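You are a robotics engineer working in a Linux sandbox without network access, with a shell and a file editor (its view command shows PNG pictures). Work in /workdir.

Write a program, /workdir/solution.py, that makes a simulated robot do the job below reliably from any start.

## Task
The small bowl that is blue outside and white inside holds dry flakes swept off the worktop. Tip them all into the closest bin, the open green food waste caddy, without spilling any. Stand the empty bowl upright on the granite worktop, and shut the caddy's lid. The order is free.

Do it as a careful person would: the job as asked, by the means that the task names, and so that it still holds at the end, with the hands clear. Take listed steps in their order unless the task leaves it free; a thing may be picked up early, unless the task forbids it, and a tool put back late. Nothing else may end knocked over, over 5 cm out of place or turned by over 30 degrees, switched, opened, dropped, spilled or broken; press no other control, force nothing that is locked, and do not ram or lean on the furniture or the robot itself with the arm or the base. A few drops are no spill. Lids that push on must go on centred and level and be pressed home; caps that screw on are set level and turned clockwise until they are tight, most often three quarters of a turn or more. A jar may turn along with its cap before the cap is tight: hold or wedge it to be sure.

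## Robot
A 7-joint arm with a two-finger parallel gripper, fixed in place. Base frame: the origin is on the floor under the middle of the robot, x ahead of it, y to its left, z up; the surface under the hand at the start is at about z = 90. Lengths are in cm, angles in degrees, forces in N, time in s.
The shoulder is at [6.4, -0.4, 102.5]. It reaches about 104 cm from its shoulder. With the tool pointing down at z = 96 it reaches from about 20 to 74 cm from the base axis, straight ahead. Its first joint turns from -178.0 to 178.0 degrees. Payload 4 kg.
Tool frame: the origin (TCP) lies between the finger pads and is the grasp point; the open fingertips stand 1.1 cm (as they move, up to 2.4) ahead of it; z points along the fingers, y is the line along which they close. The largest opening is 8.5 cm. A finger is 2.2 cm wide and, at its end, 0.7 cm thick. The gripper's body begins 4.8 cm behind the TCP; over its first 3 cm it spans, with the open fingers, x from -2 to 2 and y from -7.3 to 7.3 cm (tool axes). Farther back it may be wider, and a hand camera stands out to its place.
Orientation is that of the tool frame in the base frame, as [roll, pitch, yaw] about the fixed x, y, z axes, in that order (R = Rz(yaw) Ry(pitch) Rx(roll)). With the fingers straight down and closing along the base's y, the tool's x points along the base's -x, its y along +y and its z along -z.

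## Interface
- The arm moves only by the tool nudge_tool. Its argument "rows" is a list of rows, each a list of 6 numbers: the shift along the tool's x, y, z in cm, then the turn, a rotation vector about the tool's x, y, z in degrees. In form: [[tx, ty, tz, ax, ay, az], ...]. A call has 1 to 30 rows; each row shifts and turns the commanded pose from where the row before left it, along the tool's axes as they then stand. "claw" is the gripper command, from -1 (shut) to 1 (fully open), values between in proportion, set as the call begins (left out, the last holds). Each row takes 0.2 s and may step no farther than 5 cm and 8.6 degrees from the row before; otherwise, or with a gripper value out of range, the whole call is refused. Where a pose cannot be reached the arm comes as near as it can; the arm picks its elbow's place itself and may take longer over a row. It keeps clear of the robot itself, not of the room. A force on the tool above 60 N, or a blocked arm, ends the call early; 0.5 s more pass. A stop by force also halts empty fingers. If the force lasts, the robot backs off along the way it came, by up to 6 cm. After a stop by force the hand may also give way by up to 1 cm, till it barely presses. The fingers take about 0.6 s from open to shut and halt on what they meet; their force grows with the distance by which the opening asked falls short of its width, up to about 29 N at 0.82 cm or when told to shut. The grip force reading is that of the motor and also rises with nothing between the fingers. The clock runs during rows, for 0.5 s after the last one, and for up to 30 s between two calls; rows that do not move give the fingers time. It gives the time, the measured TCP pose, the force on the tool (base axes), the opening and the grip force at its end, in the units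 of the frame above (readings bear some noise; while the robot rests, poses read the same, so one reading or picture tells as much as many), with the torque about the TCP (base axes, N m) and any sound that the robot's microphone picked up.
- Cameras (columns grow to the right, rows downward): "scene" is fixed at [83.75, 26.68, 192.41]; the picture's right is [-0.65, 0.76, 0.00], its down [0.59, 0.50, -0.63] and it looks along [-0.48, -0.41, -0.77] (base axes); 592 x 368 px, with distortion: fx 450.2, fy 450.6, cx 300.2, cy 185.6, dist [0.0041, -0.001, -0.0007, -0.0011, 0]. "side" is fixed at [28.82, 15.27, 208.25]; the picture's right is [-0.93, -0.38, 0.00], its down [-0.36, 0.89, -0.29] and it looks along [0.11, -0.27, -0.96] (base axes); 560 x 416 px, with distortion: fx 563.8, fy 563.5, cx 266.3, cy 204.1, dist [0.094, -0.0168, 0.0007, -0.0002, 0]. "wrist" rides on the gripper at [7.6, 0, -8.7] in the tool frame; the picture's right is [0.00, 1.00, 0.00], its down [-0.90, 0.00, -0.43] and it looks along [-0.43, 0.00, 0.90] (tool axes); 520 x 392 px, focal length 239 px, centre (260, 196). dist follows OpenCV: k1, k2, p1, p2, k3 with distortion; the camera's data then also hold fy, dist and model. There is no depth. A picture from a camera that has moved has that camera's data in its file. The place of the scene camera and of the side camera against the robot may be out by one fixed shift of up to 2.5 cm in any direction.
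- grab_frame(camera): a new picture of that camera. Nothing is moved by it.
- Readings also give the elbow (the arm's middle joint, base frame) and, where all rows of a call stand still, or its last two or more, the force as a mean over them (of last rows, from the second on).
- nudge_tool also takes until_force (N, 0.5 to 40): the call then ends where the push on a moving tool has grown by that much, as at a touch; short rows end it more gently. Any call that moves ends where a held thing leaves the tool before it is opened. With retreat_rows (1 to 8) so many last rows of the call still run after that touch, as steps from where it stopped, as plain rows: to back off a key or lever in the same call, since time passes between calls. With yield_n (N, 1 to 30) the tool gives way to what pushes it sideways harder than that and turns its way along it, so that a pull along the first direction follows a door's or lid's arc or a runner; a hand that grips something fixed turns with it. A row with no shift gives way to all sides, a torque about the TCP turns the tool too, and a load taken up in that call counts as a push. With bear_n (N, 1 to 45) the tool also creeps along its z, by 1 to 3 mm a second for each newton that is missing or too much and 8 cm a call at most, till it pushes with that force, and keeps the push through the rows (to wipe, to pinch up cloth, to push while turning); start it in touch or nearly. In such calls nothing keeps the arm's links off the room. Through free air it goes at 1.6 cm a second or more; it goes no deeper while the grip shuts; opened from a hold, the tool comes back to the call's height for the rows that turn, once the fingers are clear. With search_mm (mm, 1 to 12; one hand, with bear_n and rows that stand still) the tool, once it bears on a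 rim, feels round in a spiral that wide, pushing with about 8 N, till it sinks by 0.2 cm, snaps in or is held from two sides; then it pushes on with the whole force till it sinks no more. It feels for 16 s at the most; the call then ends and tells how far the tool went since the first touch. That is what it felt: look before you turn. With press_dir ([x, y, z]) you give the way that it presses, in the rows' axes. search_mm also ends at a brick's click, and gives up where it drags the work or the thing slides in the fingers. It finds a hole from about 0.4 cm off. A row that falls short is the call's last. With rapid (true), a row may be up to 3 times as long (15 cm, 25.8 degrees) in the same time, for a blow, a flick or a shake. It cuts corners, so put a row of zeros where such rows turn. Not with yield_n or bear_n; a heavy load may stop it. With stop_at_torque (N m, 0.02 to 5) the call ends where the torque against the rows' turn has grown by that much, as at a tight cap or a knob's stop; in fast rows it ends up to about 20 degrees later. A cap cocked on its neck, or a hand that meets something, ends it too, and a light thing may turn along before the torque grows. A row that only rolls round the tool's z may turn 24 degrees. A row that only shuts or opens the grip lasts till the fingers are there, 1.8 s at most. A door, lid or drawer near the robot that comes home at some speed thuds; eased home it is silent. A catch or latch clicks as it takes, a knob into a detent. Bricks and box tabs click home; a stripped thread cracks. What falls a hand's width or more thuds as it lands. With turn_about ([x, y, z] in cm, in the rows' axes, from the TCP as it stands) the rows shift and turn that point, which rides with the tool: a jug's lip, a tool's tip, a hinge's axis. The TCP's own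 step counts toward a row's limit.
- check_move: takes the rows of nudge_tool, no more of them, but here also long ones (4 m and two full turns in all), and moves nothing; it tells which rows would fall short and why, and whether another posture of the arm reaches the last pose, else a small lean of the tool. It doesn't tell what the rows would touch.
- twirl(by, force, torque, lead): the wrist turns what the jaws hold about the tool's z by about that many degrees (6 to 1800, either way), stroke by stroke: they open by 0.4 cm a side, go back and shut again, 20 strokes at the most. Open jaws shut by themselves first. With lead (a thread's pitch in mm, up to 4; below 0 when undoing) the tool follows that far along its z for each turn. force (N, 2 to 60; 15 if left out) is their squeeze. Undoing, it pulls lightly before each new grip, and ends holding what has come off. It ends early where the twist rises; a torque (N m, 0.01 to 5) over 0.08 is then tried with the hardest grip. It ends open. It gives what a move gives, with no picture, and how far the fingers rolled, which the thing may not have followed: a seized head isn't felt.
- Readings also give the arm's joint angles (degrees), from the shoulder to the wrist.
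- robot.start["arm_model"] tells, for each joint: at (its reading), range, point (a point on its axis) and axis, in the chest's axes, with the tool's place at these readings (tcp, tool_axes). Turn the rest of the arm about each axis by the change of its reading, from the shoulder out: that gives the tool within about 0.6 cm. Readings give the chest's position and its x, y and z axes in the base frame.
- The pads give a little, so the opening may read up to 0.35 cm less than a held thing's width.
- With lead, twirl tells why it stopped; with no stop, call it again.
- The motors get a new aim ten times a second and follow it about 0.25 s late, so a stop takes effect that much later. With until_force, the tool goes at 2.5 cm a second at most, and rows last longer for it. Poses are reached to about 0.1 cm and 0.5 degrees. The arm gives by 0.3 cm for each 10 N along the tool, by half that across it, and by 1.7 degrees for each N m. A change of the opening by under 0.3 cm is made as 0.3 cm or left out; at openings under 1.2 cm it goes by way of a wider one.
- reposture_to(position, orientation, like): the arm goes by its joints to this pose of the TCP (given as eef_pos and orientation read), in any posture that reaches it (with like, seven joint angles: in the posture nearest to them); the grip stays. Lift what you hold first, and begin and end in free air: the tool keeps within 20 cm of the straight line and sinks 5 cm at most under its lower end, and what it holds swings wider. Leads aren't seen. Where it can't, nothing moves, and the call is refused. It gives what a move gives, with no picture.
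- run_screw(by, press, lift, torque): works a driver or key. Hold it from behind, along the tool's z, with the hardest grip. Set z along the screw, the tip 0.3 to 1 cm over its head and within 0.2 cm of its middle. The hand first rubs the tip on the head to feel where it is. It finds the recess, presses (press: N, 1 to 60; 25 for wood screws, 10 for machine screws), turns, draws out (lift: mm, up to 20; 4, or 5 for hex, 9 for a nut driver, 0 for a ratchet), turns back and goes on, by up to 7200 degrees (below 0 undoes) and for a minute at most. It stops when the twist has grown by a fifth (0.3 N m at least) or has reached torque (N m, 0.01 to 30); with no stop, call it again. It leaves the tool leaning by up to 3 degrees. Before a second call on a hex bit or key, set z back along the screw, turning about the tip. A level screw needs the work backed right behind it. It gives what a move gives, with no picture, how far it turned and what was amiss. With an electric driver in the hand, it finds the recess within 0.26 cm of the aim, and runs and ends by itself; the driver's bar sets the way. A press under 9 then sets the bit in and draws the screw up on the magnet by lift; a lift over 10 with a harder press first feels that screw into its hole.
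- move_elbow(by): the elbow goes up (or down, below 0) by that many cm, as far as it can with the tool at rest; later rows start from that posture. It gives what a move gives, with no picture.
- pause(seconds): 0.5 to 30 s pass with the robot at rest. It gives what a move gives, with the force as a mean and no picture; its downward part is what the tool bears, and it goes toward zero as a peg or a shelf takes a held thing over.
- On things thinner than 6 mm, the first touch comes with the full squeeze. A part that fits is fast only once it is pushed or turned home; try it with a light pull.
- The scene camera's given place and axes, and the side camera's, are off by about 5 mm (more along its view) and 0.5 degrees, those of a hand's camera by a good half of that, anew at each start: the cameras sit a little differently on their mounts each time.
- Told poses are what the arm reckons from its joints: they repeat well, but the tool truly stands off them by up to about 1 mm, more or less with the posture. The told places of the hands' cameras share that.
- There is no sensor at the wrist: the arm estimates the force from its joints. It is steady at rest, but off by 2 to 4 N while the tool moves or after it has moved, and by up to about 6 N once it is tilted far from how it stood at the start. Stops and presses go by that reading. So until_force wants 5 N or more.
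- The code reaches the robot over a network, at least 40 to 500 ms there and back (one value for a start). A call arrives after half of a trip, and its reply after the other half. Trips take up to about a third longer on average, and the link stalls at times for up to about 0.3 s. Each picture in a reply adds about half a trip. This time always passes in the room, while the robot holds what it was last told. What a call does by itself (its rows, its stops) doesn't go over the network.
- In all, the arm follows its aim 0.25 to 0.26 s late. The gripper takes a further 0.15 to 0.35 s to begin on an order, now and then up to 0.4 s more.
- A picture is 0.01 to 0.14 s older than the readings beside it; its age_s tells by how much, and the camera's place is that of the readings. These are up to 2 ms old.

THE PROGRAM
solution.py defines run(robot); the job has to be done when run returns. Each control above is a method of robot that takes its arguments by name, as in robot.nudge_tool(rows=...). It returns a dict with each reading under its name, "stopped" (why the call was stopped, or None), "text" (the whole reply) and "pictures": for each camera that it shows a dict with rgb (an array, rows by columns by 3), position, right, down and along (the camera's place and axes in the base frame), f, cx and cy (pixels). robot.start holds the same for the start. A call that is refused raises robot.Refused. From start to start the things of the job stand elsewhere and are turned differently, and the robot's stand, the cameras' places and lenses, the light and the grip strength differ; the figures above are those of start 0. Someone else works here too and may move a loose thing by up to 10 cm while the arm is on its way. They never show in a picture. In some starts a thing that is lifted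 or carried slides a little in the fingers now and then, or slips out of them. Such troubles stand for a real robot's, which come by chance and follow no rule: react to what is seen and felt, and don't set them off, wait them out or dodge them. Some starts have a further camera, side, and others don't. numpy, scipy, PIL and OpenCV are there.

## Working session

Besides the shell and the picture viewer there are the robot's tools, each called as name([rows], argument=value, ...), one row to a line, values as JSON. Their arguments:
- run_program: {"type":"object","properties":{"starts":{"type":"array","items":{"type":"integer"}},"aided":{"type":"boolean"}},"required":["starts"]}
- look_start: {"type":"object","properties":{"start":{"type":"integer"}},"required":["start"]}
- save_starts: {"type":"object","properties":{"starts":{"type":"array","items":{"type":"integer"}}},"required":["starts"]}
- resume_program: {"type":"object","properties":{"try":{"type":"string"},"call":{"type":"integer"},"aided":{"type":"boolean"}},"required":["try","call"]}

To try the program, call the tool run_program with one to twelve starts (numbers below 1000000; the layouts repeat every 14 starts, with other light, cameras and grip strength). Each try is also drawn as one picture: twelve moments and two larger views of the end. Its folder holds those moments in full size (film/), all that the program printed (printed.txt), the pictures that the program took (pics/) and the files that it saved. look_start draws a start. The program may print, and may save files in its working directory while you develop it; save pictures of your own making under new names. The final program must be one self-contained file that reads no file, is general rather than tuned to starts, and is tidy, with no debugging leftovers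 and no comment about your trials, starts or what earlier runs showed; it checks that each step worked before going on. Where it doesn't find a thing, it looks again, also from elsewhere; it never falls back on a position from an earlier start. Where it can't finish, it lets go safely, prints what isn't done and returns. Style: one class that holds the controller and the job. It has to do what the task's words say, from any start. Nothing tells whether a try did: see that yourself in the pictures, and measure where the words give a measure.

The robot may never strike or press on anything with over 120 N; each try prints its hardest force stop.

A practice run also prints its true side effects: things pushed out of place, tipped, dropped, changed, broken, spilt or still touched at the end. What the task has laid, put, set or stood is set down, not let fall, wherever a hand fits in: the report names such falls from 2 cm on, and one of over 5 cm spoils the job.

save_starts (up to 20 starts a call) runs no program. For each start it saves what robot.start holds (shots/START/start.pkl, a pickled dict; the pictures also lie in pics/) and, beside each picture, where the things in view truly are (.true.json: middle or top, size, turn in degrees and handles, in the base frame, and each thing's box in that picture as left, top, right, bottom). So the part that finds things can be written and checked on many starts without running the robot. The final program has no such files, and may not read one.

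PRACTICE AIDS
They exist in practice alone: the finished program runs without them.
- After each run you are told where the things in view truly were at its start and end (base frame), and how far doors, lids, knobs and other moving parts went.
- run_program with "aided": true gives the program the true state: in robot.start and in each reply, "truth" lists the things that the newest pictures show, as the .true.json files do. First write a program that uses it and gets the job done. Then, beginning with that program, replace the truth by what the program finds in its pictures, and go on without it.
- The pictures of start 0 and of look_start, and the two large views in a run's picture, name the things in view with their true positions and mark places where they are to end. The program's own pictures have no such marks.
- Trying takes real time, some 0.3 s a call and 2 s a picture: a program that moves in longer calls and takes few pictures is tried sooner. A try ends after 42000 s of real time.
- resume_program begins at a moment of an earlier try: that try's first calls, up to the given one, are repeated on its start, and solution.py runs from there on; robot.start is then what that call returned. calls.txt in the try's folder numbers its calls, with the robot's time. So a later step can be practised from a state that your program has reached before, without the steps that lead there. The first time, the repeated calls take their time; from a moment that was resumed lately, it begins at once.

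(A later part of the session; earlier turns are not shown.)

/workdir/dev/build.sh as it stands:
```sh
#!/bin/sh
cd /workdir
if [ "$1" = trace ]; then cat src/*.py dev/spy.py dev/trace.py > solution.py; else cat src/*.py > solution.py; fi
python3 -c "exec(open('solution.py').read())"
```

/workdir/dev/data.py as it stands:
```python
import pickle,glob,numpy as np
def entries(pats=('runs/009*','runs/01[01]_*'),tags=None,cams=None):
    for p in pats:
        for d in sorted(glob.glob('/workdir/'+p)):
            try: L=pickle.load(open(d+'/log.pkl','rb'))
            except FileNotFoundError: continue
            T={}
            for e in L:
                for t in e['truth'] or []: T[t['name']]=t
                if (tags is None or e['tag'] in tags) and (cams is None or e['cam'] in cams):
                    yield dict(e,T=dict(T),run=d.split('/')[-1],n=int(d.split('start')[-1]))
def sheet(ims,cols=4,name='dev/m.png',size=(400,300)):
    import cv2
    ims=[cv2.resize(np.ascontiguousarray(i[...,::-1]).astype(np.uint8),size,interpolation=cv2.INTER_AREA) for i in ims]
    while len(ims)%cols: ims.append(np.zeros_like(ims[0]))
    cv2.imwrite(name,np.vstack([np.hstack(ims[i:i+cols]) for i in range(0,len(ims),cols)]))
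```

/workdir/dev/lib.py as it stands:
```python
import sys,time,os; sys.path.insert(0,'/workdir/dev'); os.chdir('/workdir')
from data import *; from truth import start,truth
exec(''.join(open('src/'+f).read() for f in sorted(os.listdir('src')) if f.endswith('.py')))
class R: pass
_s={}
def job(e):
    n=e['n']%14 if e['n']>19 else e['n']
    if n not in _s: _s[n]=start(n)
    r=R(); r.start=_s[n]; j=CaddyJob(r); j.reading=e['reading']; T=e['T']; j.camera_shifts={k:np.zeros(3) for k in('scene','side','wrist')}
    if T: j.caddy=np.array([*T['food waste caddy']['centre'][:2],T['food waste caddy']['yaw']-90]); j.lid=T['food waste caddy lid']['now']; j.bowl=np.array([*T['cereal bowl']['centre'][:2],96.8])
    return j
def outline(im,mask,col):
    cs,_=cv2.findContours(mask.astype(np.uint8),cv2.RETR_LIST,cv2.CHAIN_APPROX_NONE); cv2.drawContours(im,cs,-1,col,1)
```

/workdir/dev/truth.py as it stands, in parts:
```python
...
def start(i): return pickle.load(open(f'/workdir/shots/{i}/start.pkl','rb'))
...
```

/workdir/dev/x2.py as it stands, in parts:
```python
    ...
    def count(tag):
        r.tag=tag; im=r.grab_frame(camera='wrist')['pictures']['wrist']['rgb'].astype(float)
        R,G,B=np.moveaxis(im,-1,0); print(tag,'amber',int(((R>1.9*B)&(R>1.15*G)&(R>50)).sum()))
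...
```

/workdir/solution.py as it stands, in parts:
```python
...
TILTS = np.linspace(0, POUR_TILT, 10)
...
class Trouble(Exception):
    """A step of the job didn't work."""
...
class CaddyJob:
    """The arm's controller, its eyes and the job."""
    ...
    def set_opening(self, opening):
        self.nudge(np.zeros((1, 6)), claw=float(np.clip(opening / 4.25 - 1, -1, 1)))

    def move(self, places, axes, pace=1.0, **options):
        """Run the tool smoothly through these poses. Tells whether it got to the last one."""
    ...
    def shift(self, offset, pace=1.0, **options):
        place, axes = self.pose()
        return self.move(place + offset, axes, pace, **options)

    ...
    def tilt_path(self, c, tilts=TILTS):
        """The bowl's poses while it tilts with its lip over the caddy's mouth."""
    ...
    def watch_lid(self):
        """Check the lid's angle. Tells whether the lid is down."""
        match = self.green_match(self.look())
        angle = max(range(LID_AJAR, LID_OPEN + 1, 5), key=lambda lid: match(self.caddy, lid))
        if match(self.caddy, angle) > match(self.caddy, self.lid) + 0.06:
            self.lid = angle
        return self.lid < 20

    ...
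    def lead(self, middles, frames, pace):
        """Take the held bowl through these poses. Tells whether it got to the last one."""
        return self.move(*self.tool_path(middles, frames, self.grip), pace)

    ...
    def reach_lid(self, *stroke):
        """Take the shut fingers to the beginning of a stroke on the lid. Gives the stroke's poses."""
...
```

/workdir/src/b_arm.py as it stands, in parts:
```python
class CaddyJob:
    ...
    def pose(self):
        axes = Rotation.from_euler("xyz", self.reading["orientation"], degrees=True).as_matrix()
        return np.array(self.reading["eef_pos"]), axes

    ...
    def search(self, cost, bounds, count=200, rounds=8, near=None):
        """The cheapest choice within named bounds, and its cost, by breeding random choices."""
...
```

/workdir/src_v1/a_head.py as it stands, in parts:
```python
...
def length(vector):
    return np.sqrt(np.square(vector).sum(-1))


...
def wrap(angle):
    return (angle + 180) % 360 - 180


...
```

run_program(starts=[13,122,123,124,125,126,127,128,129,130,131,132], aided=true)

```text
start 13: the program ran to its end; ended at 126 s after 89 calls; force stops 0; side effects: none; picture: runs/024_start13/film.png
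truly, at the start (base frame, cm): cereal bowl middle [58.8, -49.2, 93.4], turned 39.0 degrees; food waste caddy middle [57.0, -12.6, 99.4], turned -154.0 degrees; island worktop top [102.0, 18.0, 90.0], turned -90.0 degrees; food waste caddy lid middle [62.8, -24.3, 117.9], turned to 108.0 degrees (shut 0.0, open 108.0); food waste caddy handle middle [61.1, -21.0, 105.3], turned to -94.0 degrees (shut -94.0, open 94.0); banana peel middle [88.2, 23.4, 93.6], turned -90.0 degrees
truly, at the end (base frame, cm): cereal bowl middle [58.1, -49.1, 93.4], turned 41.0 degrees; food waste caddy middle [57.0, -12.6, 99.4], turned -154.0 degrees; island worktop top [102.0, 18.0, 90.0], turned -90.0 degrees; food waste caddy lid middle [56.9, -12.5, 109.5], turned to -0.0 degrees (shut 0.0, open 108.0); food waste caddy handle middle [61.1, -21.0, 105.3], turned to -94.0 degrees (shut -94.0, open 94.0)
truly, parts that move: food waste caddy lid turns from 0 (shut) to 108 (open) degrees: 108 at the start, -0 to 108 on the way, -0 at the end; food waste caddy handle turns from -94 (shut) to 94 (open) degrees: -94 at the start, -94 to -94 on the way, -94 at the end; dial turns from 0 (shut) to 355 (open) degrees: 0 at the start, 0 to 0 on the way, 0 at the end; top island storage unit drawer slides from 0 (shut) to 475 (open) mm: 0 at the start, 0 to 0 on the way, 0 at the end; kitchen scale tare button slides from 0 (shut) to 2 (open) mm: -0 at the start, -0 to -0 on the way, -0 at the end; second island storage unit drawer slides from 0 (shut) to 475 (open) mm: 0 at the start, 0 to 0 on the way, 0 at the end

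start 122: the program ran to its end; ended at 115 s after 91 calls; force stops 0; side effects: none; picture: runs/024_start122/film.png
truly, at the start (base frame, cm): cereal bowl middle [63.4, -22.1, 93.4], turned -86.0 degrees; food waste caddy middle [56.5, 5.4, 99.4], turned 17.0 degrees; island worktop top [102.0, 23.0, 90.0], turned -90.0 degrees; food waste caddy lid middle [52.8, 17.9, 117.9], turned to 108.0 degrees (shut 0.0, open 108.0); food waste caddy handle middle [53.8, 14.4, 105.3], turned to -94.0 degrees (shut -94.0, open 94.0)
truly, at the end (base frame, cm): cereal bowl middle [63.7, -22.5, 93.4], turned -87.0 degrees; food waste caddy middle [56.5, 5.4, 99.4], turned 17.0 degrees; island worktop top [102.0, 23.0, 90.0], turned -90.0 degrees; food waste caddy lid middle [56.5, 5.3, 109.5], turned to -0.0 degrees (shut 0.0, open 108.0); food waste caddy handle middle [53.8, 14.4, 105.3], turned to -94.0 degrees (shut -94.0, open 94.0)
truly, parts that move: food waste caddy lid turns from 0 (shut) to 108 (open) degrees: 108 at the start, -0 to 108 on the way, -0 at the end; food waste caddy handle turns from -94 (shut) to 94 (open) degrees: -94 at the start, -94 to -94 on the way, -94 at the end; top island storage unit drawer slides from 0 (shut) to 475 (open) mm: 0 at the start, 0 to 0 on the way, 0 at the end

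start 123: the program ran to its end; ended at 114 s after 86 calls; force stops 0; side effects: none; picture: runs/024_start123/film.png
truly, at the start (base frame, cm): cereal bowl middle [54.6, -46.0, 93.4], turned 0.0 degrees; food waste caddy middle [63.8, -7.8, 99.4], turned 101.0 degrees; island worktop top [97.0, 23.0, 90.0], turned -90.0 degrees; food waste caddy lid middle [51.0, -10.4, 117.9], turned to 108.0 degrees (shut 0.0, open 108.0); food waste caddy handle middle [54.6, -9.6, 105.3], turned to -94.0 degrees (shut -94.0, open 94.0); banana peel middle [83.2, 28.4, 93.6], turned -90.0 degrees; foot end of the peeled banana middle [83.8, 24.2, 94.2], turned 104.0 degrees
truly, at the end (base frame, cm): cereal bowl middle [55.4, -46.8, 93.4], turned -4.0 degrees; food waste caddy middle [63.8, -7.8, 99.4], turned 101.0 degrees; island worktop top [97.0, 23.0, 90.0], turned -90.0 degrees; food waste caddy lid middle [63.9, -7.8, 109.5], turned to -0.0 degrees (shut 0.0, open 108.0); food waste caddy handle middle [54.6, -9.6, 105.3], turned to -94.0 degrees (shut -94.0, open 94.0)
truly, parts that move: food waste caddy lid turns from 0 (shut) to 108 (open) degrees: 108 at the start, -0 to 108 on the way, -0 at the end; food waste caddy handle turns from -94 (shut) to 94 (open) degrees: -94 at the start, -94 to -94 on the way, -94 at the end; dial turns from 0 (shut) to 355 (open) degrees: 0 at the start, 0 to 0 on the way, 0 at the end

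start 124: the program ran to its end; ended at 109 s after 83 calls; force stops 0; side effects: none; picture: runs/024_start124/film.png
truly, at the start (base frame, cm): cereal bowl middle [54.9, -27.8, 93.4], turned 90.0 degrees; food waste caddy middle [52.4, 8.8, 99.4], turned 106.0 degrees; island worktop top [97.0, 28.0, 90.0], turned -90.0 degrees; food waste caddy lid middle [39.9, 5.2, 117.9], turned to 108.0 degrees (shut 0.0, open 108.0); food waste caddy handle middle [43.4, 6.2, 105.3], turned to -94.0 degrees (shut -94.0, open 94.0); tall glass middle [79.0, -26.8, 97.5], turned -90.0 degrees; top island storage unit drawer middle [65.2, -27.0, 78.0], slid to 0.0 (shut 0.0, open 47.5); dial middle [76.0, -44.8, 94.8], turned to 0.0 degrees (shut 0.0, open 355.0); kitchen timer middle [76.0, -44.8, 91.7], turned -80.0 degrees
truly, at the end (base frame, cm): cereal bowl middle [53.7, -28.3, 93.4], turned 93.0 degrees; food waste caddy middle [52.4, 8.8, 99.4], turned 106.0 degrees; island worktop top [97.0, 28.0, 90.0], turned -90.0 degrees; food waste caddy lid middle [52.5, 8.8, 109.5], turned to -0.0 degrees (shut 0.0, open 108.0); food waste caddy handle middle [43.4, 6.2, 105.3], turned to -94.0 degrees (shut -94.0, open 94.0)
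truly, parts that move: food waste caddy lid turns from 0 (shut) to 108 (open) degrees: 108 at the start, -0 to 108 on the way, -0 at the end; food waste caddy handle turns from -94 (shut) to 94 (open) degrees: -94 at the start, -94 to -94 on the way, -94 at the end; top island storage unit drawer slides from 0 (shut) to 475 (open) mm: 0 at the start, 0 to 0 on the way, 0 at the end; dial turns from 0 (shut) to 355 (open) degrees: 0 at the start, 0 to 0 on the way, 0 at the end; kitchen scale tare button slides from 0 (shut) to 2 (open) mm: -0 at the start, -0 to -0 on the way, -0 at the end

start 125: the program ran to its end; ended at 147 s after 95 calls; force stops 0; side effects: none; picture: runs/024_start125/film.png
truly, at the start (base frame, cm): cereal bowl middle [58.8, -49.2, 93.4], turned 39.0 degrees; food waste caddy middle [57.0, -12.6, 99.4], turned -154.0 degrees; island worktop top [102.0, 18.0, 90.0], turned -90.0 degrees; food waste caddy lid middle [62.8, -24.3, 117.9], turned to 108.0 degrees (shut 0.0, open 108.0); food waste caddy handle middle [61.1, -21.0, 105.3], turned to -94.0 degrees (shut -94.0, open 94.0); banana peel middle [88.2, 23.4, 93.6], turned -90.0 degrees
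truly, at the end (base frame, cm): cereal bowl middle [59.2, -49.2, 93.4], turned 37.0 degrees; food waste caddy middle [57.0, -12.6, 99.4], turned -154.0 degrees; island worktop top [102.0, 18.0, 90.0], turned -90.0 degrees; food waste caddy lid middle [57.0, -12.5, 109.5], turned to -0.0 degrees (shut 0.0, open 108.0); food waste caddy handle middle [61.1, -21.0, 105.3], turned to -94.0 degrees (shut -94.0, open 94.0)
truly, parts that move: food waste caddy lid turns from 0 (shut) to 108 (open) degrees: 108 at the start, -0 to 108 on the way, -0 at the end; food waste caddy handle turns from -94 (shut) to 94 (open) degrees: -94 at the start, -94 to -94 on the way, -94 at the end; dial turns from 0 (shut) to 355 (open) degrees: 0 at the start, 0 to 0 on the way, 0 at the end; top island storage unit drawer slides from 0 (shut) to 475 (open) mm: 0 at the start, 0 to 0 on the way, 0 at the end; kitchen scale tare button slides from 0 (shut) to 2 (open) mm: -0 at the start, -0 to -0 on the way, -0 at the end; second island storage unit drawer slides from 0 (shut) to 475 (open) mm: 0 at the start, 0 to 0 on the way, 0 at the end

start 126: the program ran to its end; ended at 106 s after 84 calls; force stops 0; side effects: none; picture: runs/024_start126/film.png
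truly, at the start (base frame, cm): cereal bowl middle [60.4, -28.8, 93.4], turned -7.0 degrees; food waste caddy middle [50.2, 4.3, 99.4], turned 103.0 degrees; island worktop top [97.0, 23.0, 90.0], turned -90.0 degrees; food waste caddy lid middle [37.5, 1.3, 117.9], turned to 108.0 degrees (shut 0.0, open 108.0); food waste caddy handle middle [41.1, 2.1, 105.3], turned to -94.0 degrees (shut -94.0, open 94.0); carrot top middle [87.4, 4.5, 90.9], turned -91.0 degrees; carrot peeling middle [88.1, -0.7, 90.7], turned -88.0 degrees; vegetable peeler middle [90.7, -4.0, 94.3], turned -150.0 degrees; tall glass middle [79.0, -30.7, 97.5], turned -90.0 degrees; tall glass middle [87.0, -19.7, 97.5], turned -90.0 degrees
truly, at the end (base frame, cm): cereal bowl middle [59.1, -29.8, 93.4], turned -11.0 degrees; food waste caddy middle [50.2, 4.3, 99.4], turned 103.0 degrees; island worktop top [97.0, 23.0, 90.0], turned -90.0 degrees; food waste caddy lid middle [50.3, 4.3, 109.5], turned to -0.0 degrees (shut 0.0, open 108.0); food waste caddy handle middle [41.1, 2.1, 105.3], turned to -94.0 degrees (shut -94.0, open 94.0)
truly, parts that move: food waste caddy lid turns from 0 (shut) to 108 (open) degrees: 108 at the start, -0 to 108 on the way, -0 at the end; food waste caddy handle turns from -94 (shut) to 94 (open) degrees: -94 at the start, -94 to -94 on the way, -94 at the end; dial turns from 0 (shut) to 355 (open) degrees: 0 at the start, 0 to 0 on the way, 0 at the end; top island storage unit drawer slides from 0 (shut) to 475 (open) mm: 0 at the start, 0 to 0 on the way, 0 at the end; kitchen scale tare button slides from 0 (shut) to 2 (open) mm: -0 at the start, -0 to -0 on the way, -0 at the end; second island storage unit drawer slides from 0 (shut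) to 475 (open) mm: 0 at the start, 0 to 0 on the way, 0 at the end

start 127: the program ran to its end; ended at 111 s after 78 calls; force stops 0; side effects: none; picture: runs/024_start127/film.png
truly, at the start (base frame, cm): cereal bowl middle [67.0, -45.4, 93.4], turned 37.0 degrees; food waste caddy middle [70.2, -18.2, 99.4], turned 110.0 degrees; island worktop top [107.0, 23.0, 90.0], turned -90.0 degrees; food waste caddy lid middle [57.9, -22.6, 117.9], turned to 108.0 degrees (shut 0.0, open 108.0); food waste caddy handle middle [61.4, -21.3, 105.3], turned to -94.0 degrees (shut -94.0, open 94.0)
truly, at the end (base frame, cm): cereal bowl middle [66.9, -45.3, 93.4], turned 37.0 degrees; food waste caddy middle [70.1, -18.3, 99.4], turned 110.0 degrees; island worktop top [107.0, 23.0, 90.0], turned -90.0 degrees; food waste caddy lid middle [70.2, -18.2, 109.5], turned to -0.0 degrees (shut 0.0, open 108.0); food waste caddy handle middle [61.3, -21.4, 105.3], turned to -94.0 degrees (shut -94.0, open 94.0)
truly, parts that move: food waste caddy lid turns from 0 (shut) to 108 (open) degrees: 108 at the start, -0 to 108 on the way, -0 at the end; food waste caddy handle turns from -94 (shut) to 94 (open) degrees: -94 at the start, -94 to -94 on the way, -94 at the end; dial turns from 0 (shut) to 355 (open) degrees: 0 at the start, 0 to 0 on the way, 0 at the end; top island storage unit drawer slides from 0 (shut) to 475 (open) mm: 0 at the start, 0 to 0 on the way, 0 at the end; kitchen scale tare button slides from 0 (shut) to 2 (open) mm: -0 at the start, -0 to -0 on the way, -0 at the end; second island storage unit drawer slides from 0 (shut) to 475 (open) mm: 0 at the start, 0 to 0 on the way, 0 at the end

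start 128: the program ran to its end; ended at 115 s after 88 calls; force stops 0; side effects: none; picture: runs/024_start128/film.png
truly, at the start (base frame, cm): cereal bowl middle [61.6, -40.3, 93.4], turned 110.0 degrees; food waste caddy middle [59.5, -9.2, 99.4], turned 81.0 degrees; island worktop top [107.0, 23.0, 90.0], turned -90.0 degrees; food waste caddy lid middle [46.6, -7.2, 117.9], turned to 108.0 degrees (shut 0.0, open 108.0); food waste caddy handle middle [50.3, -7.7, 105.3], turned to -94.0 degrees (shut -94.0, open 94.0)
truly, at the end (base frame, cm): cereal bowl middle [60.6, -40.7, 93.4], turned 121.0 degrees; food waste caddy middle [59.5, -9.2, 99.4], turned 81.0 degrees; island worktop top [107.0, 23.0, 90.0], turned -90.0 degrees; food waste caddy lid middle [59.6, -9.2, 109.5], turned to -0.0 degrees (shut 0.0, open 108.0); food waste caddy handle middle [50.2, -7.7, 105.3], turned to -94.0 degrees (shut -94.0, open 94.0)
truly, parts that move: food waste caddy lid turns from 0 (shut) to 108 (open) degrees: 108 at the start, -0 to 108 on the way, -0 at the end; food waste caddy handle turns from -94 (shut) to 94 (open) degrees: -94 at the start, -94 to -94 on the way, -94 at the end; dial turns from 0 (shut) to 355 (open) degrees: 0 at the start, 0 to 0 on the way, 0 at the end; top island storage unit drawer slides from 0 (shut) to 475 (open) mm: 0 at the start, 0 to 0 on the way, 0 at the end; kitchen scale tare button slides from 0 (shut) to 2 (open) mm: -0 at the start, -0 to -0 on the way, -0 at the end; second island storage unit drawer slides from 0 (shut) to 475 (open) mm: 0 at the start, 0 to 0 on the way, 0 at the end

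start 129: the program ran to its end; ended at 135 s after 90 calls; force stops 0; side effects: none; picture: runs/024_start129/film.png
truly, at the start (base frame, cm): cereal bowl middle [53.9, -48.4, 93.4], turned -102.0 degrees; food waste caddy middle [62.6, -5.7, 99.4], turned -166.0 degrees; food waste caddy lid middle [65.8, -18.3, 117.9], turned to 108.0 degrees (shut 0.0, open 108.0); food waste caddy handle middle [64.9, -14.8, 105.3], turned to -94.0 degrees (shut -94.0, open 94.0); tall glass middle [72.5, -30.0, 97.5], turned -90.0 degrees; tall glass middle [80.5, -19.0, 97.5], turned -90.0 degrees; top island storage unit drawer middle [65.2, -27.0, 78.0], slid to 0.0 (shut 0.0, open 47.5)
truly, at the end (base frame, cm): cereal bowl middle [53.2, -48.2, 93.4], turned -100.0 degrees; food waste caddy middle [62.6, -5.7, 99.4], turned -166.0 degrees; island worktop top [97.0, 28.0, 90.0], turned -90.0 degrees; food waste caddy lid middle [62.6, -5.6, 109.5], turned to -0.0 degrees (shut 0.0, open 108.0); food waste caddy handle middle [64.9, -14.8, 105.3], turned to -94.0 degrees (shut -94.0, open 94.0)
truly, parts that move: food waste caddy lid turns from 0 (shut) to 108 (open) degrees: 108 at the start, -0 to 108 on the way, -0 at the end; food waste caddy handle turns from -94 (shut) to 94 (open) degrees: -94 at the start, -94 to -94 on the way, -94 at the end; top island storage unit drawer slides from 0 (shut) to 475 (open) mm: 0 at the start, 0 to 0 on the way, 0 at the end; dial turns from 0 (shut) to 355 (open) degrees: 0 at the start, 0 to 0 on the way, 0 at the end; kitchen scale tare button slides from 0 (shut) to 2 (open) mm: -0 at the start, -0 to -0 on the way, -0 at the end

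start 130: the program ran to its end; ended at 125 s after 90 calls; force stops 0; side effects: none; picture: runs/024_start130/film.png
truly, at the start (base frame, cm): cereal bowl middle [66.9, -33.7, 93.4], turned -36.0 degrees; food waste caddy middle [63.0, 12.9, 99.4], turned -11.0 degrees; island worktop top [107.0, 23.0, 90.0], turned -90.0 degrees; food waste caddy lid middle [65.5, 25.7, 117.9], turned to 108.0 degrees (shut 0.0, open 108.0); food waste caddy handle middle [64.8, 22.1, 105.3], turned to -94.0 degrees (shut -94.0, open 94.0)
truly, at the end (base frame, cm): cereal bowl middle [66.2, -33.1, 93.4], turned -39.0 degrees; food waste caddy middle [63.0, 12.9, 99.4], turned -11.0 degrees; island worktop top [107.0, 23.0, 90.0], turned -90.0 degrees; food waste caddy lid middle [63.0, 12.8, 109.5], turned to -0.0 degrees (shut 0.0, open 108.0); food waste caddy handle middle [64.8, 22.1, 105.3], turned to -94.0 degrees (shut -94.0, open 94.0)
truly, parts that move: food waste caddy lid turns from 0 (shut) to 108 (open) degrees: 108 at the start, -0 to 108 on the way, -0 at the end; food waste caddy handle turns from -94 (shut) to 94 (open) degrees: -94 at the start, -94 to -94 on the way, -94 at the end; top island storage unit drawer slides from 0 (shut) to 475 (open) mm: 0 at the start, 0 to 0 on the way, 0 at the end; dial turns from 0 (shut) to 355 (open) degrees: 0 at the start, 0 to 0 on the way, 0 at the end; second island storage unit drawer slides from 0 (shut) to 475 (open) mm: 0 at the start, 0 to 0 on the way, 0 at the end

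start 131: the program ran to its end; ended at 144 s after 84 calls; force stops 0; side effects: none; picture: runs/024_start131/film.png
truly, at the start (base frame, cm): cereal bowl middle [64.1, -26.2, 93.4], turned 12.0 degrees; food waste caddy middle [64.7, -1.7, 99.4], turned 69.0 degrees; island worktop top [102.0, 28.0, 90.0], turned -90.0 degrees; food waste caddy lid middle [52.6, 3.0, 117.9], turned to 108.0 degrees (shut 0.0, open 108.0); food waste caddy handle middle [56.0, 1.7, 105.3], turned to -94.0 degrees (shut -94.0, open 94.0)
truly, at the end (base frame, cm): cereal bowl middle [64.0, -26.7, 93.4], turned 10.0 degrees; food waste caddy middle [64.7, -1.7, 99.4], turned 69.0 degrees; island worktop top [102.0, 28.0, 90.0], turned -90.0 degrees; food waste caddy lid middle [64.8, -1.7, 109.5], turned to -0.0 degrees (shut 0.0, open 108.0); food waste caddy handle middle [56.0, 1.7, 105.3], turned to -94.0 degrees (shut -94.0, open 94.0)
truly, parts that move: food waste caddy lid turns from 0 (shut) to 108 (open) degrees: 108 at the start, -0 to 108 on the way, -0 at the end; food waste caddy handle turns from -94 (shut) to 94 (open) degrees: -94 at the start, -94 to -94 on the way, -94 at the end; dial turns from 0 (shut) to 355 (open) degrees: 0 at the start, 0 to 0 on the way, 0 at the end; kitchen scale tare button slides from 0 (shut) to 2 (open) mm: -0 at the start, -0 to -0 on the way, -0 at the end

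start 132: the program ran to its end; ended at 133 s after 97 calls; force stops 0; side effects: none; picture: runs/024_start132/film.png
truly, at the start (base frame, cm): cereal bowl middle [70.7, -50.5, 93.4], turned 158.0 degrees; food waste caddy middle [56.8, 10.6, 99.4], turned -156.0 degrees; island worktop top [102.0, 23.0, 90.0], turned -90.0 degrees; food waste caddy lid middle [62.1, -1.3, 117.9], turned to 108.0 degrees (shut 0.0, open 108.0); food waste caddy handle middle [60.6, 2.0, 105.3], turned to -94.0 degrees (shut -94.0, open 94.0)
truly, at the end (base frame, cm): cereal bowl middle [71.1, -50.7, 93.4], turned 158.0 degrees; food waste caddy middle [56.8, 10.6, 99.4], turned -156.0 degrees; island worktop top [102.0, 23.0, 90.0], turned -90.0 degrees; food waste caddy lid middle [56.8, 10.7, 109.5], turned to -0.0 degrees (shut 0.0, open 108.0); food waste caddy handle middle [60.6, 2.0, 105.3], turned to -94.0 degrees (shut -94.0, open 94.0)
truly, parts that move: food waste caddy lid turns from 0 (shut) to 108 (open) degrees: 108 at the start, -0 to 108 on the way, -0 at the end; food waste caddy handle turns from -94 (shut) to 94 (open) degrees: -94 at the start, -94 to -94 on the way, -94 at the end; dial turns from 0 (shut) to 355 (open) degrees: 0 at the start, 0 to 0 on the way, 0 at the end; top island storage unit drawer slides from 0 (shut) to 475 (open) mm: 0 at the start, 0 to 0 on the way, 0 at the end; kitchen scale tare button slides from 0 (shut) to 2 (open) mm: -0 at the start, -0 to -0 on the way, -0 at the end; second island storage unit drawer slides from 0 (shut) to 475 (open) mm: 0 at the start, 0 to 0 on the way, 0 at the end
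```

```bash
cd /workdir && cat > dev/stat.py <<'EOF'
exec(open('/workdir/dev/lib.py').read())
import glob,re
for p in sys.argv[1:]:
  for d in sorted(glob.glob(p)):
    txt=open(d+'/printed.txt').read(); E=list(entries([d],tags=['watch_held_bowl'],cams=['wrist']))
    rel=[(e['T']['cereal bowl']['centre']-job(e).pose()[0])@job(e).pose()[1] for e in E]
    tilts=[int(x) for x in re.findall(r'bowl \[[^]]*\] (\d+)',txt)]
    T=list(entries([d]))[-1]['T']['food waste caddy']; c=np.array(re.search(r'end \[([^]]*)\]',txt).group(1).split(),float)
    b=E[-1]['T']['cereal bowl']; pl=re.search(r'plan_job \((.*)\)',txt).group(1)
    print(d[5:],'gf%.0f'%E[0]['reading']['grip_force'],'hold%.0f'%(E[-1]['reading']['time_s']-E[0]['reading']['time_s']),'drift%.1f'%length(rel[-1]-rel[0]),'op',E[0]['reading']['opening'],E[-1]['reading']['opening'],'tilt',max(tilts),'rel z%.1f t%d'%(b['centre'][2]-93.4,b['tilt']),'cerr%.1f %.0f'%(length(c[:2]-T['centre'][:2]),wrap(c[2]+90-T['yaw'])),'cm',txt.count('watch_caddy True'),'sl',txt.count('watch_held_bowl True'),'tips',txt.count('>> tip'),*re.findall(r'(?:slant|lip)=[-\d.]+',pl),pl.split(',')[-1],*re.findall(r'Setback.*|Giving.*|Not done.*|REFUSED.*|leant|thud',txt))
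EOF
export OMP_NUM_THREADS=1; python3 dev/stat.py 'runs/018*' 'runs/024*'
```

```text
018_start101 gf36 hold47 drift0.9 op 1.25 0.92 tilt 132 rel z0.0 t0 cerr0.0 1 cm 0 sl 4 tips 1 slant=19 lip=3.0  5.09
018_start103 gf22 hold36 drift0.6 op 1.28 1.08 tilt 129 rel z0.1 t2 cerr0.2 0 cm 0 sl 2 tips 1 slant=28 lip=10  4.30
018_start105 gf25 hold36 drift0.3 op 1.24 1.04 tilt 128 rel z0.4 t7 cerr0.7 2 cm 0 sl 0 tips 1 slant=38 lip=-5.0  5.32
018_start113 gf26 hold29 drift0.5 op 1.28 1.09 tilt 129 rel z0.1 t2 cerr0.1 -0 cm 0 sl 1 tips 1 slant=37 lip=-0.5  5.43
018_start114 gf22 hold32 drift0.1 op 1.25 1.25 tilt 133 rel z0.1 t2 cerr1.1 -1 cm 0 sl 3 tips 1 slant=21 lip=-13  3.47
018_start115 gf30 hold33 drift1.2 op 1.02 0.32 tilt 135 rel z0.2 t3 cerr0.2 -0 cm 0 sl 2 tips 1 slant=23 lip=-5.9  4.91
018_start116 gf37 hold37 drift0.5 op 1.28 1.24 tilt 131 rel z0.2 t4 cerr0.8 0 cm 0 sl 0 tips 1 slant=29 lip=10.0  5.29
018_start117 gf32 hold30 drift1.6 op 1.17 0.51 tilt 130 rel z0.3 t5 cerr0.4 -0 cm 0 sl 2 tips 1 slant=27 lip=-19  4.15
018_start118 gf34 hold47 drift0.1 op 1.2 1.2 tilt 135 rel z0.2 t3 cerr0.1 -0 cm 0 sl 1 tips 1 slant=28 lip=-2.4  6.11
018_start119 gf21 hold35 drift0.5 op 1.24 1.21 tilt 125 rel z0.2 t2 cerr0.3 0 cm 0 sl 1 tips 1 slant=34 lip=3.1  5.54
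018_start120 gf28 hold28 drift0.3 op 1.27 1.21 tilt 131 rel z0.4 t8 cerr0.1 -0 cm 0 sl 2 tips 1 slant=24 lip=-12  3.68
018_start121 gf41 hold37 drift1.7 op 1.08 0.44 tilt 139 rel z0.2 t3 cerr0.5 -0 cm 0 sl 2 tips 1 slant=36 lip=0.3  5.82
024_start122 gf38 hold30 drift0.1 op 1.16 1.16 tilt 129 rel z0.3 t5 cerr0.6 0 cm 0 sl 0 tips 1 slant=36 lip=7.2  5.19
024_start123 gf27 hold31 drift0.4 op 1.21 1.21 tilt 131 rel z0.4 t6 cerr0.8 0 cm 0 sl 0 tips 1 slant=28 lip=-11  4.03
024_start124 gf43 hold32 drift0.1 op 1.08 1.08 tilt 136 rel z0.2 t4 cerr0.5 0 cm 0 sl 1 tips 1 slant=19 lip=-16  3.50
024_start125 gf43 hold42 drift0.2 op 1.15 1.15 tilt 132 rel z0.2 t3 cerr0.5 -1 cm 0 sl 0 tips 1 slant=28 lip=-8.1  4.52
024_start126 gf36 hold28 drift2.1 op 1.19 0.35 tilt 129 rel z0.4 t7 cerr0.5 1 cm 0 sl 1 tips 1 slant=24 lip=-25  4.30
024_start127 gf29 hold32 drift0.7 op 1.29 1.12 tilt 133 rel z0.2 t3 cerr0.0 -2 cm 0 sl 1 tips 1 slant=38 lip=-8.1  5.50
024_start128 gf24 hold33 drift0.1 op 1.12 1.12 tilt 137 rel z0.4 t3 cerr0.8 -0 cm 0 sl 3 tips 1 slant=21 lip=-17  3.37
024_start129 gf25 hold40 drift0.3 op 1.28 1.28 tilt 132 rel z0.3 t5 cerr0.4 -0 cm 0 sl 1 tips 1 slant=28 lip=-12  4.88
024_start13 gf24 hold38 drift0.1 op 1.24 1.24 tilt 135 rel z0.0 t0 cerr0.6 -1 cm 0 sl 1 tips 1 slant=18 lip=-9.1  4.21
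024_start130 gf36 hold35 drift0.2 op 1.23 1.23 tilt 132 rel z0.2 t4 cerr0.6 0 cm 0 sl 1 tips 1 slant=24 lip=7.7  5.32
024_start131 gf20 hold35 drift1.3 op 1.25 1.12 tilt 130 rel z0.2 t3 cerr0.5 1 cm 0 sl 1 tips 1 slant=29 lip=-20  4.13
024_start132 gf36 hold42 drift0.1 op 1.2 1.2 tilt 130 rel z0.3 t5 cerr0.1 -3 cm 0 sl 0 tips 1 slant=33 lip=-6.2  6.31
```

```bash
cd /workdir && cat > dev/inject.py <<'EOF'

_run2=run
def run(robot):
    b=[t for t in robot.start['truth'] if t['name']=='cereal bowl'][0]['centre']
    mode={60.4:'short',67.0:'regrip',61.6:'slip',53.9:'blind',66.9:'short',64.1:'regrip',70.7:'blind',64.4:'lid'}[b[0]]
    print('MODE',mode); robot.start['pictures'].pop('side',None); seen=set()
    def once(name,f):
        old=getattr(CaddyJob,name)
        def g(s,*a,**k):
            if name in seen: return old(s,*a,**k)
            seen.add(name); return f(old,s,*a,**k)
        setattr(CaddyJob,name,g)
    if mode=='short':
        def f(old,s,effort):
            m,F=(p[0] for p in s.tilt_path(s.plan,np.append(TILTS[:7],104))); s.lead(m,F,.6); s.lead(m[::-1],F[::-1],1.1)
        once('tip',f)
    if mode=='regrip':
        def f(old,s,effort): raise Trouble('injected')
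        once('tip',f)
    if mode=='slip':
        def f(old,s,*a):
            s.shift(1.2*Z); s.set_opening(3); s.shift(6*Z); s.set_opening(0); return False
        once('lead',f)
    if mode=='blind':
        once('spot_caddy',lambda old,s,v:(old(s,v)[0],0.1))
        osb=CaddyJob.spot_bowls; cnt=[0]
        def sb(s,v):
            cnt[0]+=1; return [(0 if cnt[0]<=6 else sc,p) for sc,p in osb(s,v)]
        CaddyJob.spot_bowls=sb
    if mode=='lid':
        def f(old,s):
            p,a=s.reach_lid(np.linspace(s.lid + 16, max(s.lid - 46, 10), 8), (12, 17.5), 10, 85); s.move(p[:4],a[:4],.3); s.watch_lid(); raise Trouble('injected')
        once('push_lid_over',f)
    _run2(robot)
EOF
dev/build.sh trace; cat dev/inject.py >> solution.py
```

```text
(no output)
```

run_program(starts=[0,1,2,3,4,5,6,7], aided=true)

```text
start 0: the program ran to its end; ended at 111 s after 82 calls; force stops 0; side effects: none; picture: runs/025_start0/film.png
truly, at the start (base frame, cm): cereal bowl middle [60.4, -28.8, 93.4], turned -7.0 degrees; food waste caddy middle [50.2, 4.3, 99.4], turned 103.0 degrees; island worktop top [97.0, 23.0, 90.0], turned -90.0 degrees; food waste caddy lid middle [37.5, 1.3, 117.9], turned to 108.0 degrees (shut 0.0, open 108.0); food waste caddy handle middle [41.1, 2.1, 105.3], turned to -94.0 degrees (shut -94.0, open 94.0); carrot top middle [87.4, 4.5, 90.9], turned -91.0 degrees; carrot peeling middle [88.1, -0.7, 90.7], turned -88.0 degrees; vegetable peeler middle [90.7, -4.0, 94.3], turned -150.0 degrees; tall glass middle [79.0, -30.7, 97.5], turned -90.0 degrees; tall glass middle [87.0, -19.7, 97.5], turned -90.0 degrees
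truly, at the end (base frame, cm): cereal bowl middle [59.0, -29.5, 93.4], turned -21.0 degrees; food waste caddy middle [50.2, 4.3, 99.4], turned 103.0 degrees; food waste caddy lid middle [50.3, 4.3, 109.5], turned to -0.0 degrees (shut 0.0, open 108.0); food waste caddy handle middle [41.1, 2.1, 105.3], turned to -94.0 degrees (shut -94.0, open 94.0)
truly, parts that move: food waste caddy lid turns from 0 (shut) to 108 (open) degrees: 108 at the start, -0 to 108 on the way, -0 at the end; food waste caddy handle turns from -94 (shut) to 94 (open) degrees: -94 at the start, -94 to -94 on the way, -94 at the end; dial turns from 0 (shut) to 355 (open) degrees: 0 at the start, 0 to 0 on the way, 0 at the end; top island storage unit drawer slides from 0 (shut) to 475 (open) mm: 0 at the start, 0 to 0 on the way, 0 at the end; second island storage unit drawer slides from 0 (shut) to 475 (open) mm: 0 at the start, 0 to 0 on the way, 0 at the end; kitchen scale tare button slides from 0 (shut) to 2 (open) mm: -0 at the start, -0 to -0 on the way, -0 at the end

start 1: the program ran to its end; ended at 150 s after 104 calls; force stops 0; side effects: none; picture: runs/025_start1/film.png
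truly, at the start (base frame, cm): cereal bowl middle [67.0, -45.4, 93.4], turned 37.0 degrees; food waste caddy middle [70.2, -18.2, 99.4], turned 110.0 degrees; island worktop top [107.0, 23.0, 90.0], turned -90.0 degrees; food waste caddy lid middle [57.9, -22.6, 117.9], turned to 108.0 degrees (shut 0.0, open 108.0); food waste caddy handle middle [61.4, -21.3, 105.3], turned to -94.0 degrees (shut -94.0, open 94.0)
truly, at the end (base frame, cm): cereal bowl middle [66.1, -44.8, 93.4], turned 46.0 degrees; food waste caddy middle [70.2, -18.2, 99.4], turned 110.0 degrees; island worktop top [107.0, 23.0, 90.0], turned -90.0 degrees; food waste caddy lid middle [70.3, -18.2, 109.5], turned to -0.0 degrees (shut 0.0, open 108.0); food waste caddy handle middle [61.4, -21.3, 105.3], turned to -94.0 degrees (shut -94.0, open 94.0)
truly, parts that move: food waste caddy lid turns from 0 (shut) to 108 (open) degrees: 108 at the start, -0 to 108 on the way, -0 at the end; food waste caddy handle turns from -94 (shut) to 94 (open) degrees: -94 at the start, -94 to -94 on the way, -94 at the end; dial turns from 0 (shut) to 355 (open) degrees: 0 at the start, 0 to 0 on the way, 0 at the end; kitchen scale tare button slides from 0 (shut) to 2 (open) mm: -0 at the start, -0 to -0 on the way, -0 at the end

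start 2: the program ran to its end; ended at 181 s after 141 calls; force stops 0; side effects: none; picture: runs/025_start2/film.png
truly, at the start (base frame, cm): cereal bowl middle [61.6, -40.3, 93.4], turned 110.0 degrees; food waste caddy middle [59.5, -9.2, 99.4], turned 81.0 degrees; island worktop top [107.0, 23.0, 90.0], turned -90.0 degrees; food waste caddy lid middle [46.6, -7.2, 117.9], turned to 108.0 degrees (shut 0.0, open 108.0); food waste caddy handle middle [50.3, -7.7, 105.3], turned to -94.0 degrees (shut -94.0, open 94.0)
truly, at the end (base frame, cm): cereal bowl middle [61.3, -39.9, 93.4], turned 114.0 degrees; food waste caddy middle [59.8, -9.2, 99.4], turned 81.0 degrees; island worktop top [107.0, 23.0, 90.0], turned -90.0 degrees; food waste caddy lid middle [59.9, -9.2, 109.5], turned to -0.0 degrees (shut 0.0, open 108.0); food waste caddy handle middle [50.6, -7.7, 105.3], turned to -94.0 degrees (shut -94.0, open 94.0)
truly, parts that move: food waste caddy lid turns from 0 (shut) to 108 (open) degrees: 108 at the start, -0 to 108 on the way, -0 at the end; food waste caddy handle turns from -94 (shut) to 94 (open) degrees: -94 at the start, -94 to -94 on the way, -94 at the end; dial turns from 0 (shut) to 355 (open) degrees: 0 at the start, 0 to 0 on the way, 0 at the end; top island storage unit drawer slides from 0 (shut) to 475 (open) mm: 0 at the start, 0 to 0 on the way, 0 at the end; kitchen scale tare button slides from 0 (shut) to 2 (open) mm: -0 at the start, -0 to -0 on the way, -0 at the end; second island storage unit drawer slides from 0 (shut) to 475 (open) mm: 0 at the start, 0 to 0 on the way, 0 at the end

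start 3: the program ran to its end; ended at 158 s after 113 calls; force stops 0; side effects: none; picture: runs/025_start3/film.png
truly, at the start (base frame, cm): cereal bowl middle [53.9, -48.4, 93.4], turned -102.0 degrees; food waste caddy middle [62.6, -5.7, 99.4], turned -166.0 degrees; island worktop top [97.0, 28.0, 90.0], turned -90.0 degrees; food waste caddy lid middle [65.8, -18.3, 117.9], turned to 108.0 degrees (shut 0.0, open 108.0); food waste caddy handle middle [64.9, -14.8, 105.3], turned to -94.0 degrees (shut -94.0, open 94.0); tall glass middle [72.5, -30.0, 97.5], turned -90.0 degrees; tall glass middle [80.5, -19.0, 97.5], turned -90.0 degrees; top island storage unit drawer middle [65.2, -27.0, 78.0], slid to 0.0 (shut 0.0, open 47.5)
truly, at the end (base frame, cm): cereal bowl middle [54.0, -48.9, 93.4], turned -104.0 degrees; food waste caddy middle [62.6, -5.7, 99.4], turned -166.0 degrees; island worktop top [97.0, 28.0, 90.0], turned -90.0 degrees; food waste caddy lid middle [62.6, -5.6, 109.5], turned to -0.0 degrees (shut 0.0, open 108.0); food waste caddy handle middle [64.9, -14.8, 105.3], turned to -94.0 degrees (shut -94.0, open 94.0)
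truly, parts that move: food waste caddy lid turns from 0 (shut) to 108 (open) degrees: 108 at the start, -0 to 108 on the way, -0 at the end; food waste caddy handle turns from -94 (shut) to 94 (open) degrees: -94 at the start, -94 to -94 on the way, -94 at the end; top island storage unit drawer slides from 0 (shut) to 475 (open) mm: 0 at the start, 0 to 0 on the way, 0 at the end; dial turns from 0 (shut) to 355 (open) degrees: 0 at the start, 0 to 0 on the way, 0 at the end; kitchen scale tare button slides from 0 (shut) to 2 (open) mm: -0 at the start, -0 to -0 on the way, -0 at the end

start 4: the program ran to its end; ended at 149 s after 91 calls; force stops 0; side effects: none; picture: runs/025_start4/film.png
truly, at the start (base frame, cm): cereal bowl middle [66.9, -33.7, 93.4], turned -36.0 degrees; food waste caddy middle [63.0, 12.9, 99.4], turned -11.0 degrees; island worktop top [107.0, 23.0, 90.0], turned -90.0 degrees; food waste caddy lid middle [65.5, 25.7, 117.9], turned to 108.0 degrees (shut 0.0, open 108.0); food waste caddy handle middle [64.8, 22.1, 105.3], turned to -94.0 degrees (shut -94.0, open 94.0)
truly, at the end (base frame, cm): cereal bowl middle [65.9, -33.9, 93.4], turned -35.0 degrees; food waste caddy middle [63.0, 12.9, 99.4], turned -11.0 degrees; island worktop top [107.0, 23.0, 90.0], turned -90.0 degrees; food waste caddy lid middle [63.0, 12.8, 109.5], turned to -0.0 degrees (shut 0.0, open 108.0); food waste caddy handle middle [64.8, 22.1, 105.3], turned to -94.0 degrees (shut -94.0, open 94.0)
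truly, parts that move: food waste caddy lid turns from 0 (shut) to 108 (open) degrees: 108 at the start, -0 to 108 on the way, -0 at the end; food waste caddy handle turns from -94 (shut) to 94 (open) degrees: -94 at the start, -94 to -94 on the way, -94 at the end; dial turns from 0 (shut) to 355 (open) degrees: 0 at the start, 0 to 0 on the way, 0 at the end

start 5: the program ran to its end; ended at 188 s after 105 calls; force stops 0; side effects: none; picture: runs/025_start5/film.png
truly, at the start (base frame, cm): cereal bowl middle [64.1, -26.2, 93.4], turned 12.0 degrees; food waste caddy middle [64.7, -1.7, 99.4], turned 69.0 degrees; island worktop top [102.0, 28.0, 90.0], turned -90.0 degrees; food waste caddy lid middle [52.6, 3.0, 117.9], turned to 108.0 degrees (shut 0.0, open 108.0); food waste caddy handle middle [56.0, 1.7, 105.3], turned to -94.0 degrees (shut -94.0, open 94.0)
truly, at the end (base frame, cm): cereal bowl middle [64.5, -26.5, 93.4], turned 3.0 degrees; food waste caddy middle [64.7, -1.7, 99.4], turned 69.0 degrees; island worktop top [102.0, 28.0, 90.0], turned -90.0 degrees; food waste caddy lid middle [64.8, -1.7, 109.5], turned to -0.0 degrees (shut 0.0, open 108.0); food waste caddy handle middle [56.0, 1.7, 105.3], turned to -94.0 degrees (shut -94.0, open 94.0)
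truly, parts that move: food waste caddy lid turns from 0 (shut) to 108 (open) degrees: 108 at the start, -0 to 108 on the way, -0 at the end; food waste caddy handle turns from -94 (shut) to 94 (open) degrees: -94 at the start, -94 to -94 on the way, -94 at the end; dial turns from 0 (shut) to 355 (open) degrees: 0 at the start, 0 to 0 on the way, 0 at the end; top island storage unit drawer slides from 0 (shut) to 475 (open) mm: 0 at the start, 0 to 0 on the way, 0 at the end; kitchen scale tare button slides from 0 (shut) to 2 (open) mm: -0 at the start, -0 to -0 on the way, -0 at the end

start 6: the program ran to its end; ended at 204 s after 120 calls; force stops 0; side effects: none; picture: runs/025_start6/film.png
truly, at the start (base frame, cm): cereal bowl middle [70.7, -50.5, 93.4], turned 158.0 degrees; food waste caddy middle [56.8, 10.6, 99.4], turned -156.0 degrees; island worktop top [102.0, 23.0, 90.0], turned -90.0 degrees; food waste caddy lid middle [62.1, -1.3, 117.9], turned to 108.0 degrees (shut 0.0, open 108.0); food waste caddy handle middle [60.6, 2.0, 105.3], turned to -94.0 degrees (shut -94.0, open 94.0)
truly, at the end (base frame, cm): cereal bowl middle [69.8, -50.5, 93.4], turned 163.0 degrees; food waste caddy middle [56.8, 10.6, 99.4], turned -156.0 degrees; island worktop top [102.0, 23.0, 90.0], turned -90.0 degrees; food waste caddy lid middle [56.8, 10.7, 109.5], turned to -0.0 degrees (shut 0.0, open 108.0); food waste caddy handle middle [60.6, 2.0, 105.3], turned to -94.0 degrees (shut -94.0, open 94.0)
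truly, parts that move: food waste caddy lid turns from 0 (shut) to 108 (open) degrees: 108 at the start, -0 to 108 on the way, -0 at the end; food waste caddy handle turns from -94 (shut) to 94 (open) degrees: -94 at the start, -94 to -94 on the way, -94 at the end; dial turns from 0 (shut) to 355 (open) degrees: 0 at the start, 0 to 0 on the way, 0 at the end; top island storage unit drawer slides from 0 (shut) to 475 (open) mm: 0 at the start, 0 to 0 on the way, 0 at the end; kitchen scale tare button slides from 0 (shut) to 2 (open) mm: -0 at the start, -0 to -0 on the way, -0 at the end; second island storage unit drawer slides from 0 (shut) to 475 (open) mm: 0 at the start, 0 to 0 on the way, 0 at the end

start 7: the program ran to its end; ended at 125 s after 92 calls; force stops 0; side effects: none; picture: runs/025_start7/film.png
truly, at the start (base frame, cm): cereal bowl middle [64.4, -39.0, 93.4], turned 4.0 degrees; food waste caddy middle [65.0, -10.1, 99.4], turned 3.0 degrees; island worktop top [102.0, 18.0, 90.0], turned -90.0 degrees; food waste caddy lid middle [64.2, 2.9, 117.9], turned to 108.0 degrees (shut 0.0, open 108.0); food waste caddy handle middle [64.5, -0.8, 105.3], turned to -94.0 degrees (shut -94.0, open 94.0); tall glass middle [85.4, -29.0, 97.5], turned -90.0 degrees; tall glass middle [77.4, -40.0, 97.5], turned -90.0 degrees
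truly, at the end (base frame, cm): cereal bowl middle [64.0, -38.3, 93.4], turned 2.0 degrees; food waste caddy middle [65.0, -10.1, 99.4], turned 3.0 degrees; island worktop top [102.0, 18.0, 90.0], turned -90.0 degrees; food waste caddy lid middle [65.0, -10.2, 109.5], turned to -0.0 degrees (shut 0.0, open 108.0); food waste caddy handle middle [64.5, -0.8, 105.3], turned to -94.0 degrees (shut -94.0, open 94.0)
truly, parts that move: food waste caddy lid turns from 0 (shut) to 108 (open) degrees: 108 at the start, -0 to 108 on the way, -0 at the end; food waste caddy handle turns from -94 (shut) to 94 (open) degrees: -94 at the start, -94 to -94 on the way, -94 at the end; dial turns from 0 (shut) to 355 (open) degrees: 0 at the start, 0 to 0 on the way, 0 at the end; top island storage unit drawer slides from 0 (shut) to 475 (open) mm: 0 at the start, 0 to 0 on the way, 0 at the end; kitchen scale tare button slides from 0 (shut) to 2 (open) mm: -0 at the start, -0 to -0 on the way, -0 at the end
```

```bash
cd /workdir && dev/build.sh; export OMP_NUM_THREADS=1; python3 dev/stat.py "runs/$(ls runs | tail -1 | cut -c1-3)*"
```

```text
025_start0 gf29 hold39 drift2.1 op 1.29 0.33 tilt 118 rel z0.3 t6 cerr0.1 -0 cm 0 sl 2 tips 2 slant=22 lip=-21  3.74
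025_start1 gf40 hold75 drift0.1 op 1.22 1.18 tilt 133 rel z0.2 t4 cerr0.6 -2 cm 0 sl 1 tips 2 slant=39 lip=-6.0  5.89 Setback: injected.
025_start2 gf26 hold28 drift0.1 op 1.23 1.23 tilt 132 rel z0.1 t3 cerr0.6 -179 cm 4 sl 0 tips 1 slant=21 lip=-15  3.45 Setback: the bowl slipped out of the fingers. Setback: the lid is still up.
025_start3 gf45 hold41 drift0.1 op 1.16 1.16 tilt 133 rel z0.3 t6 cerr0.2 0 cm 0 sl 2 tips 1 slant=25 lip=-2.2  5.06
025_start4 gf33 hold54 drift1.3 op 1.15 1.0 tilt 136 rel z0.2 t3 cerr0.4 1 cm 0 sl 1 tips 2 slant=17 lip=4.9  5.46 REFUSED reposture_to it found no way there; nothing moved
025_start5 gf30 hold82 drift1.9 op 1.27 0.4 tilt 131 rel z0.1 t2 cerr0.5 0 cm 0 sl 1 tips 2 slant=30 lip=-20  4.25 Setback: injected.
025_start6 gf44 hold48 drift0.1 op 1.2 1.2 tilt 136 rel z0.3 t5 cerr0.4 -2 cm 0 sl 2 tips 1 slant=31 lip=-14  6.51
025_start7 gf38 hold33 drift0.0 op 1.12 1.12 tilt 135 rel z0.3 t5 cerr0.3 1 cm 0 sl 1 tips 1 slant=30 lip=0.8  6.32 Setback: injected.
```

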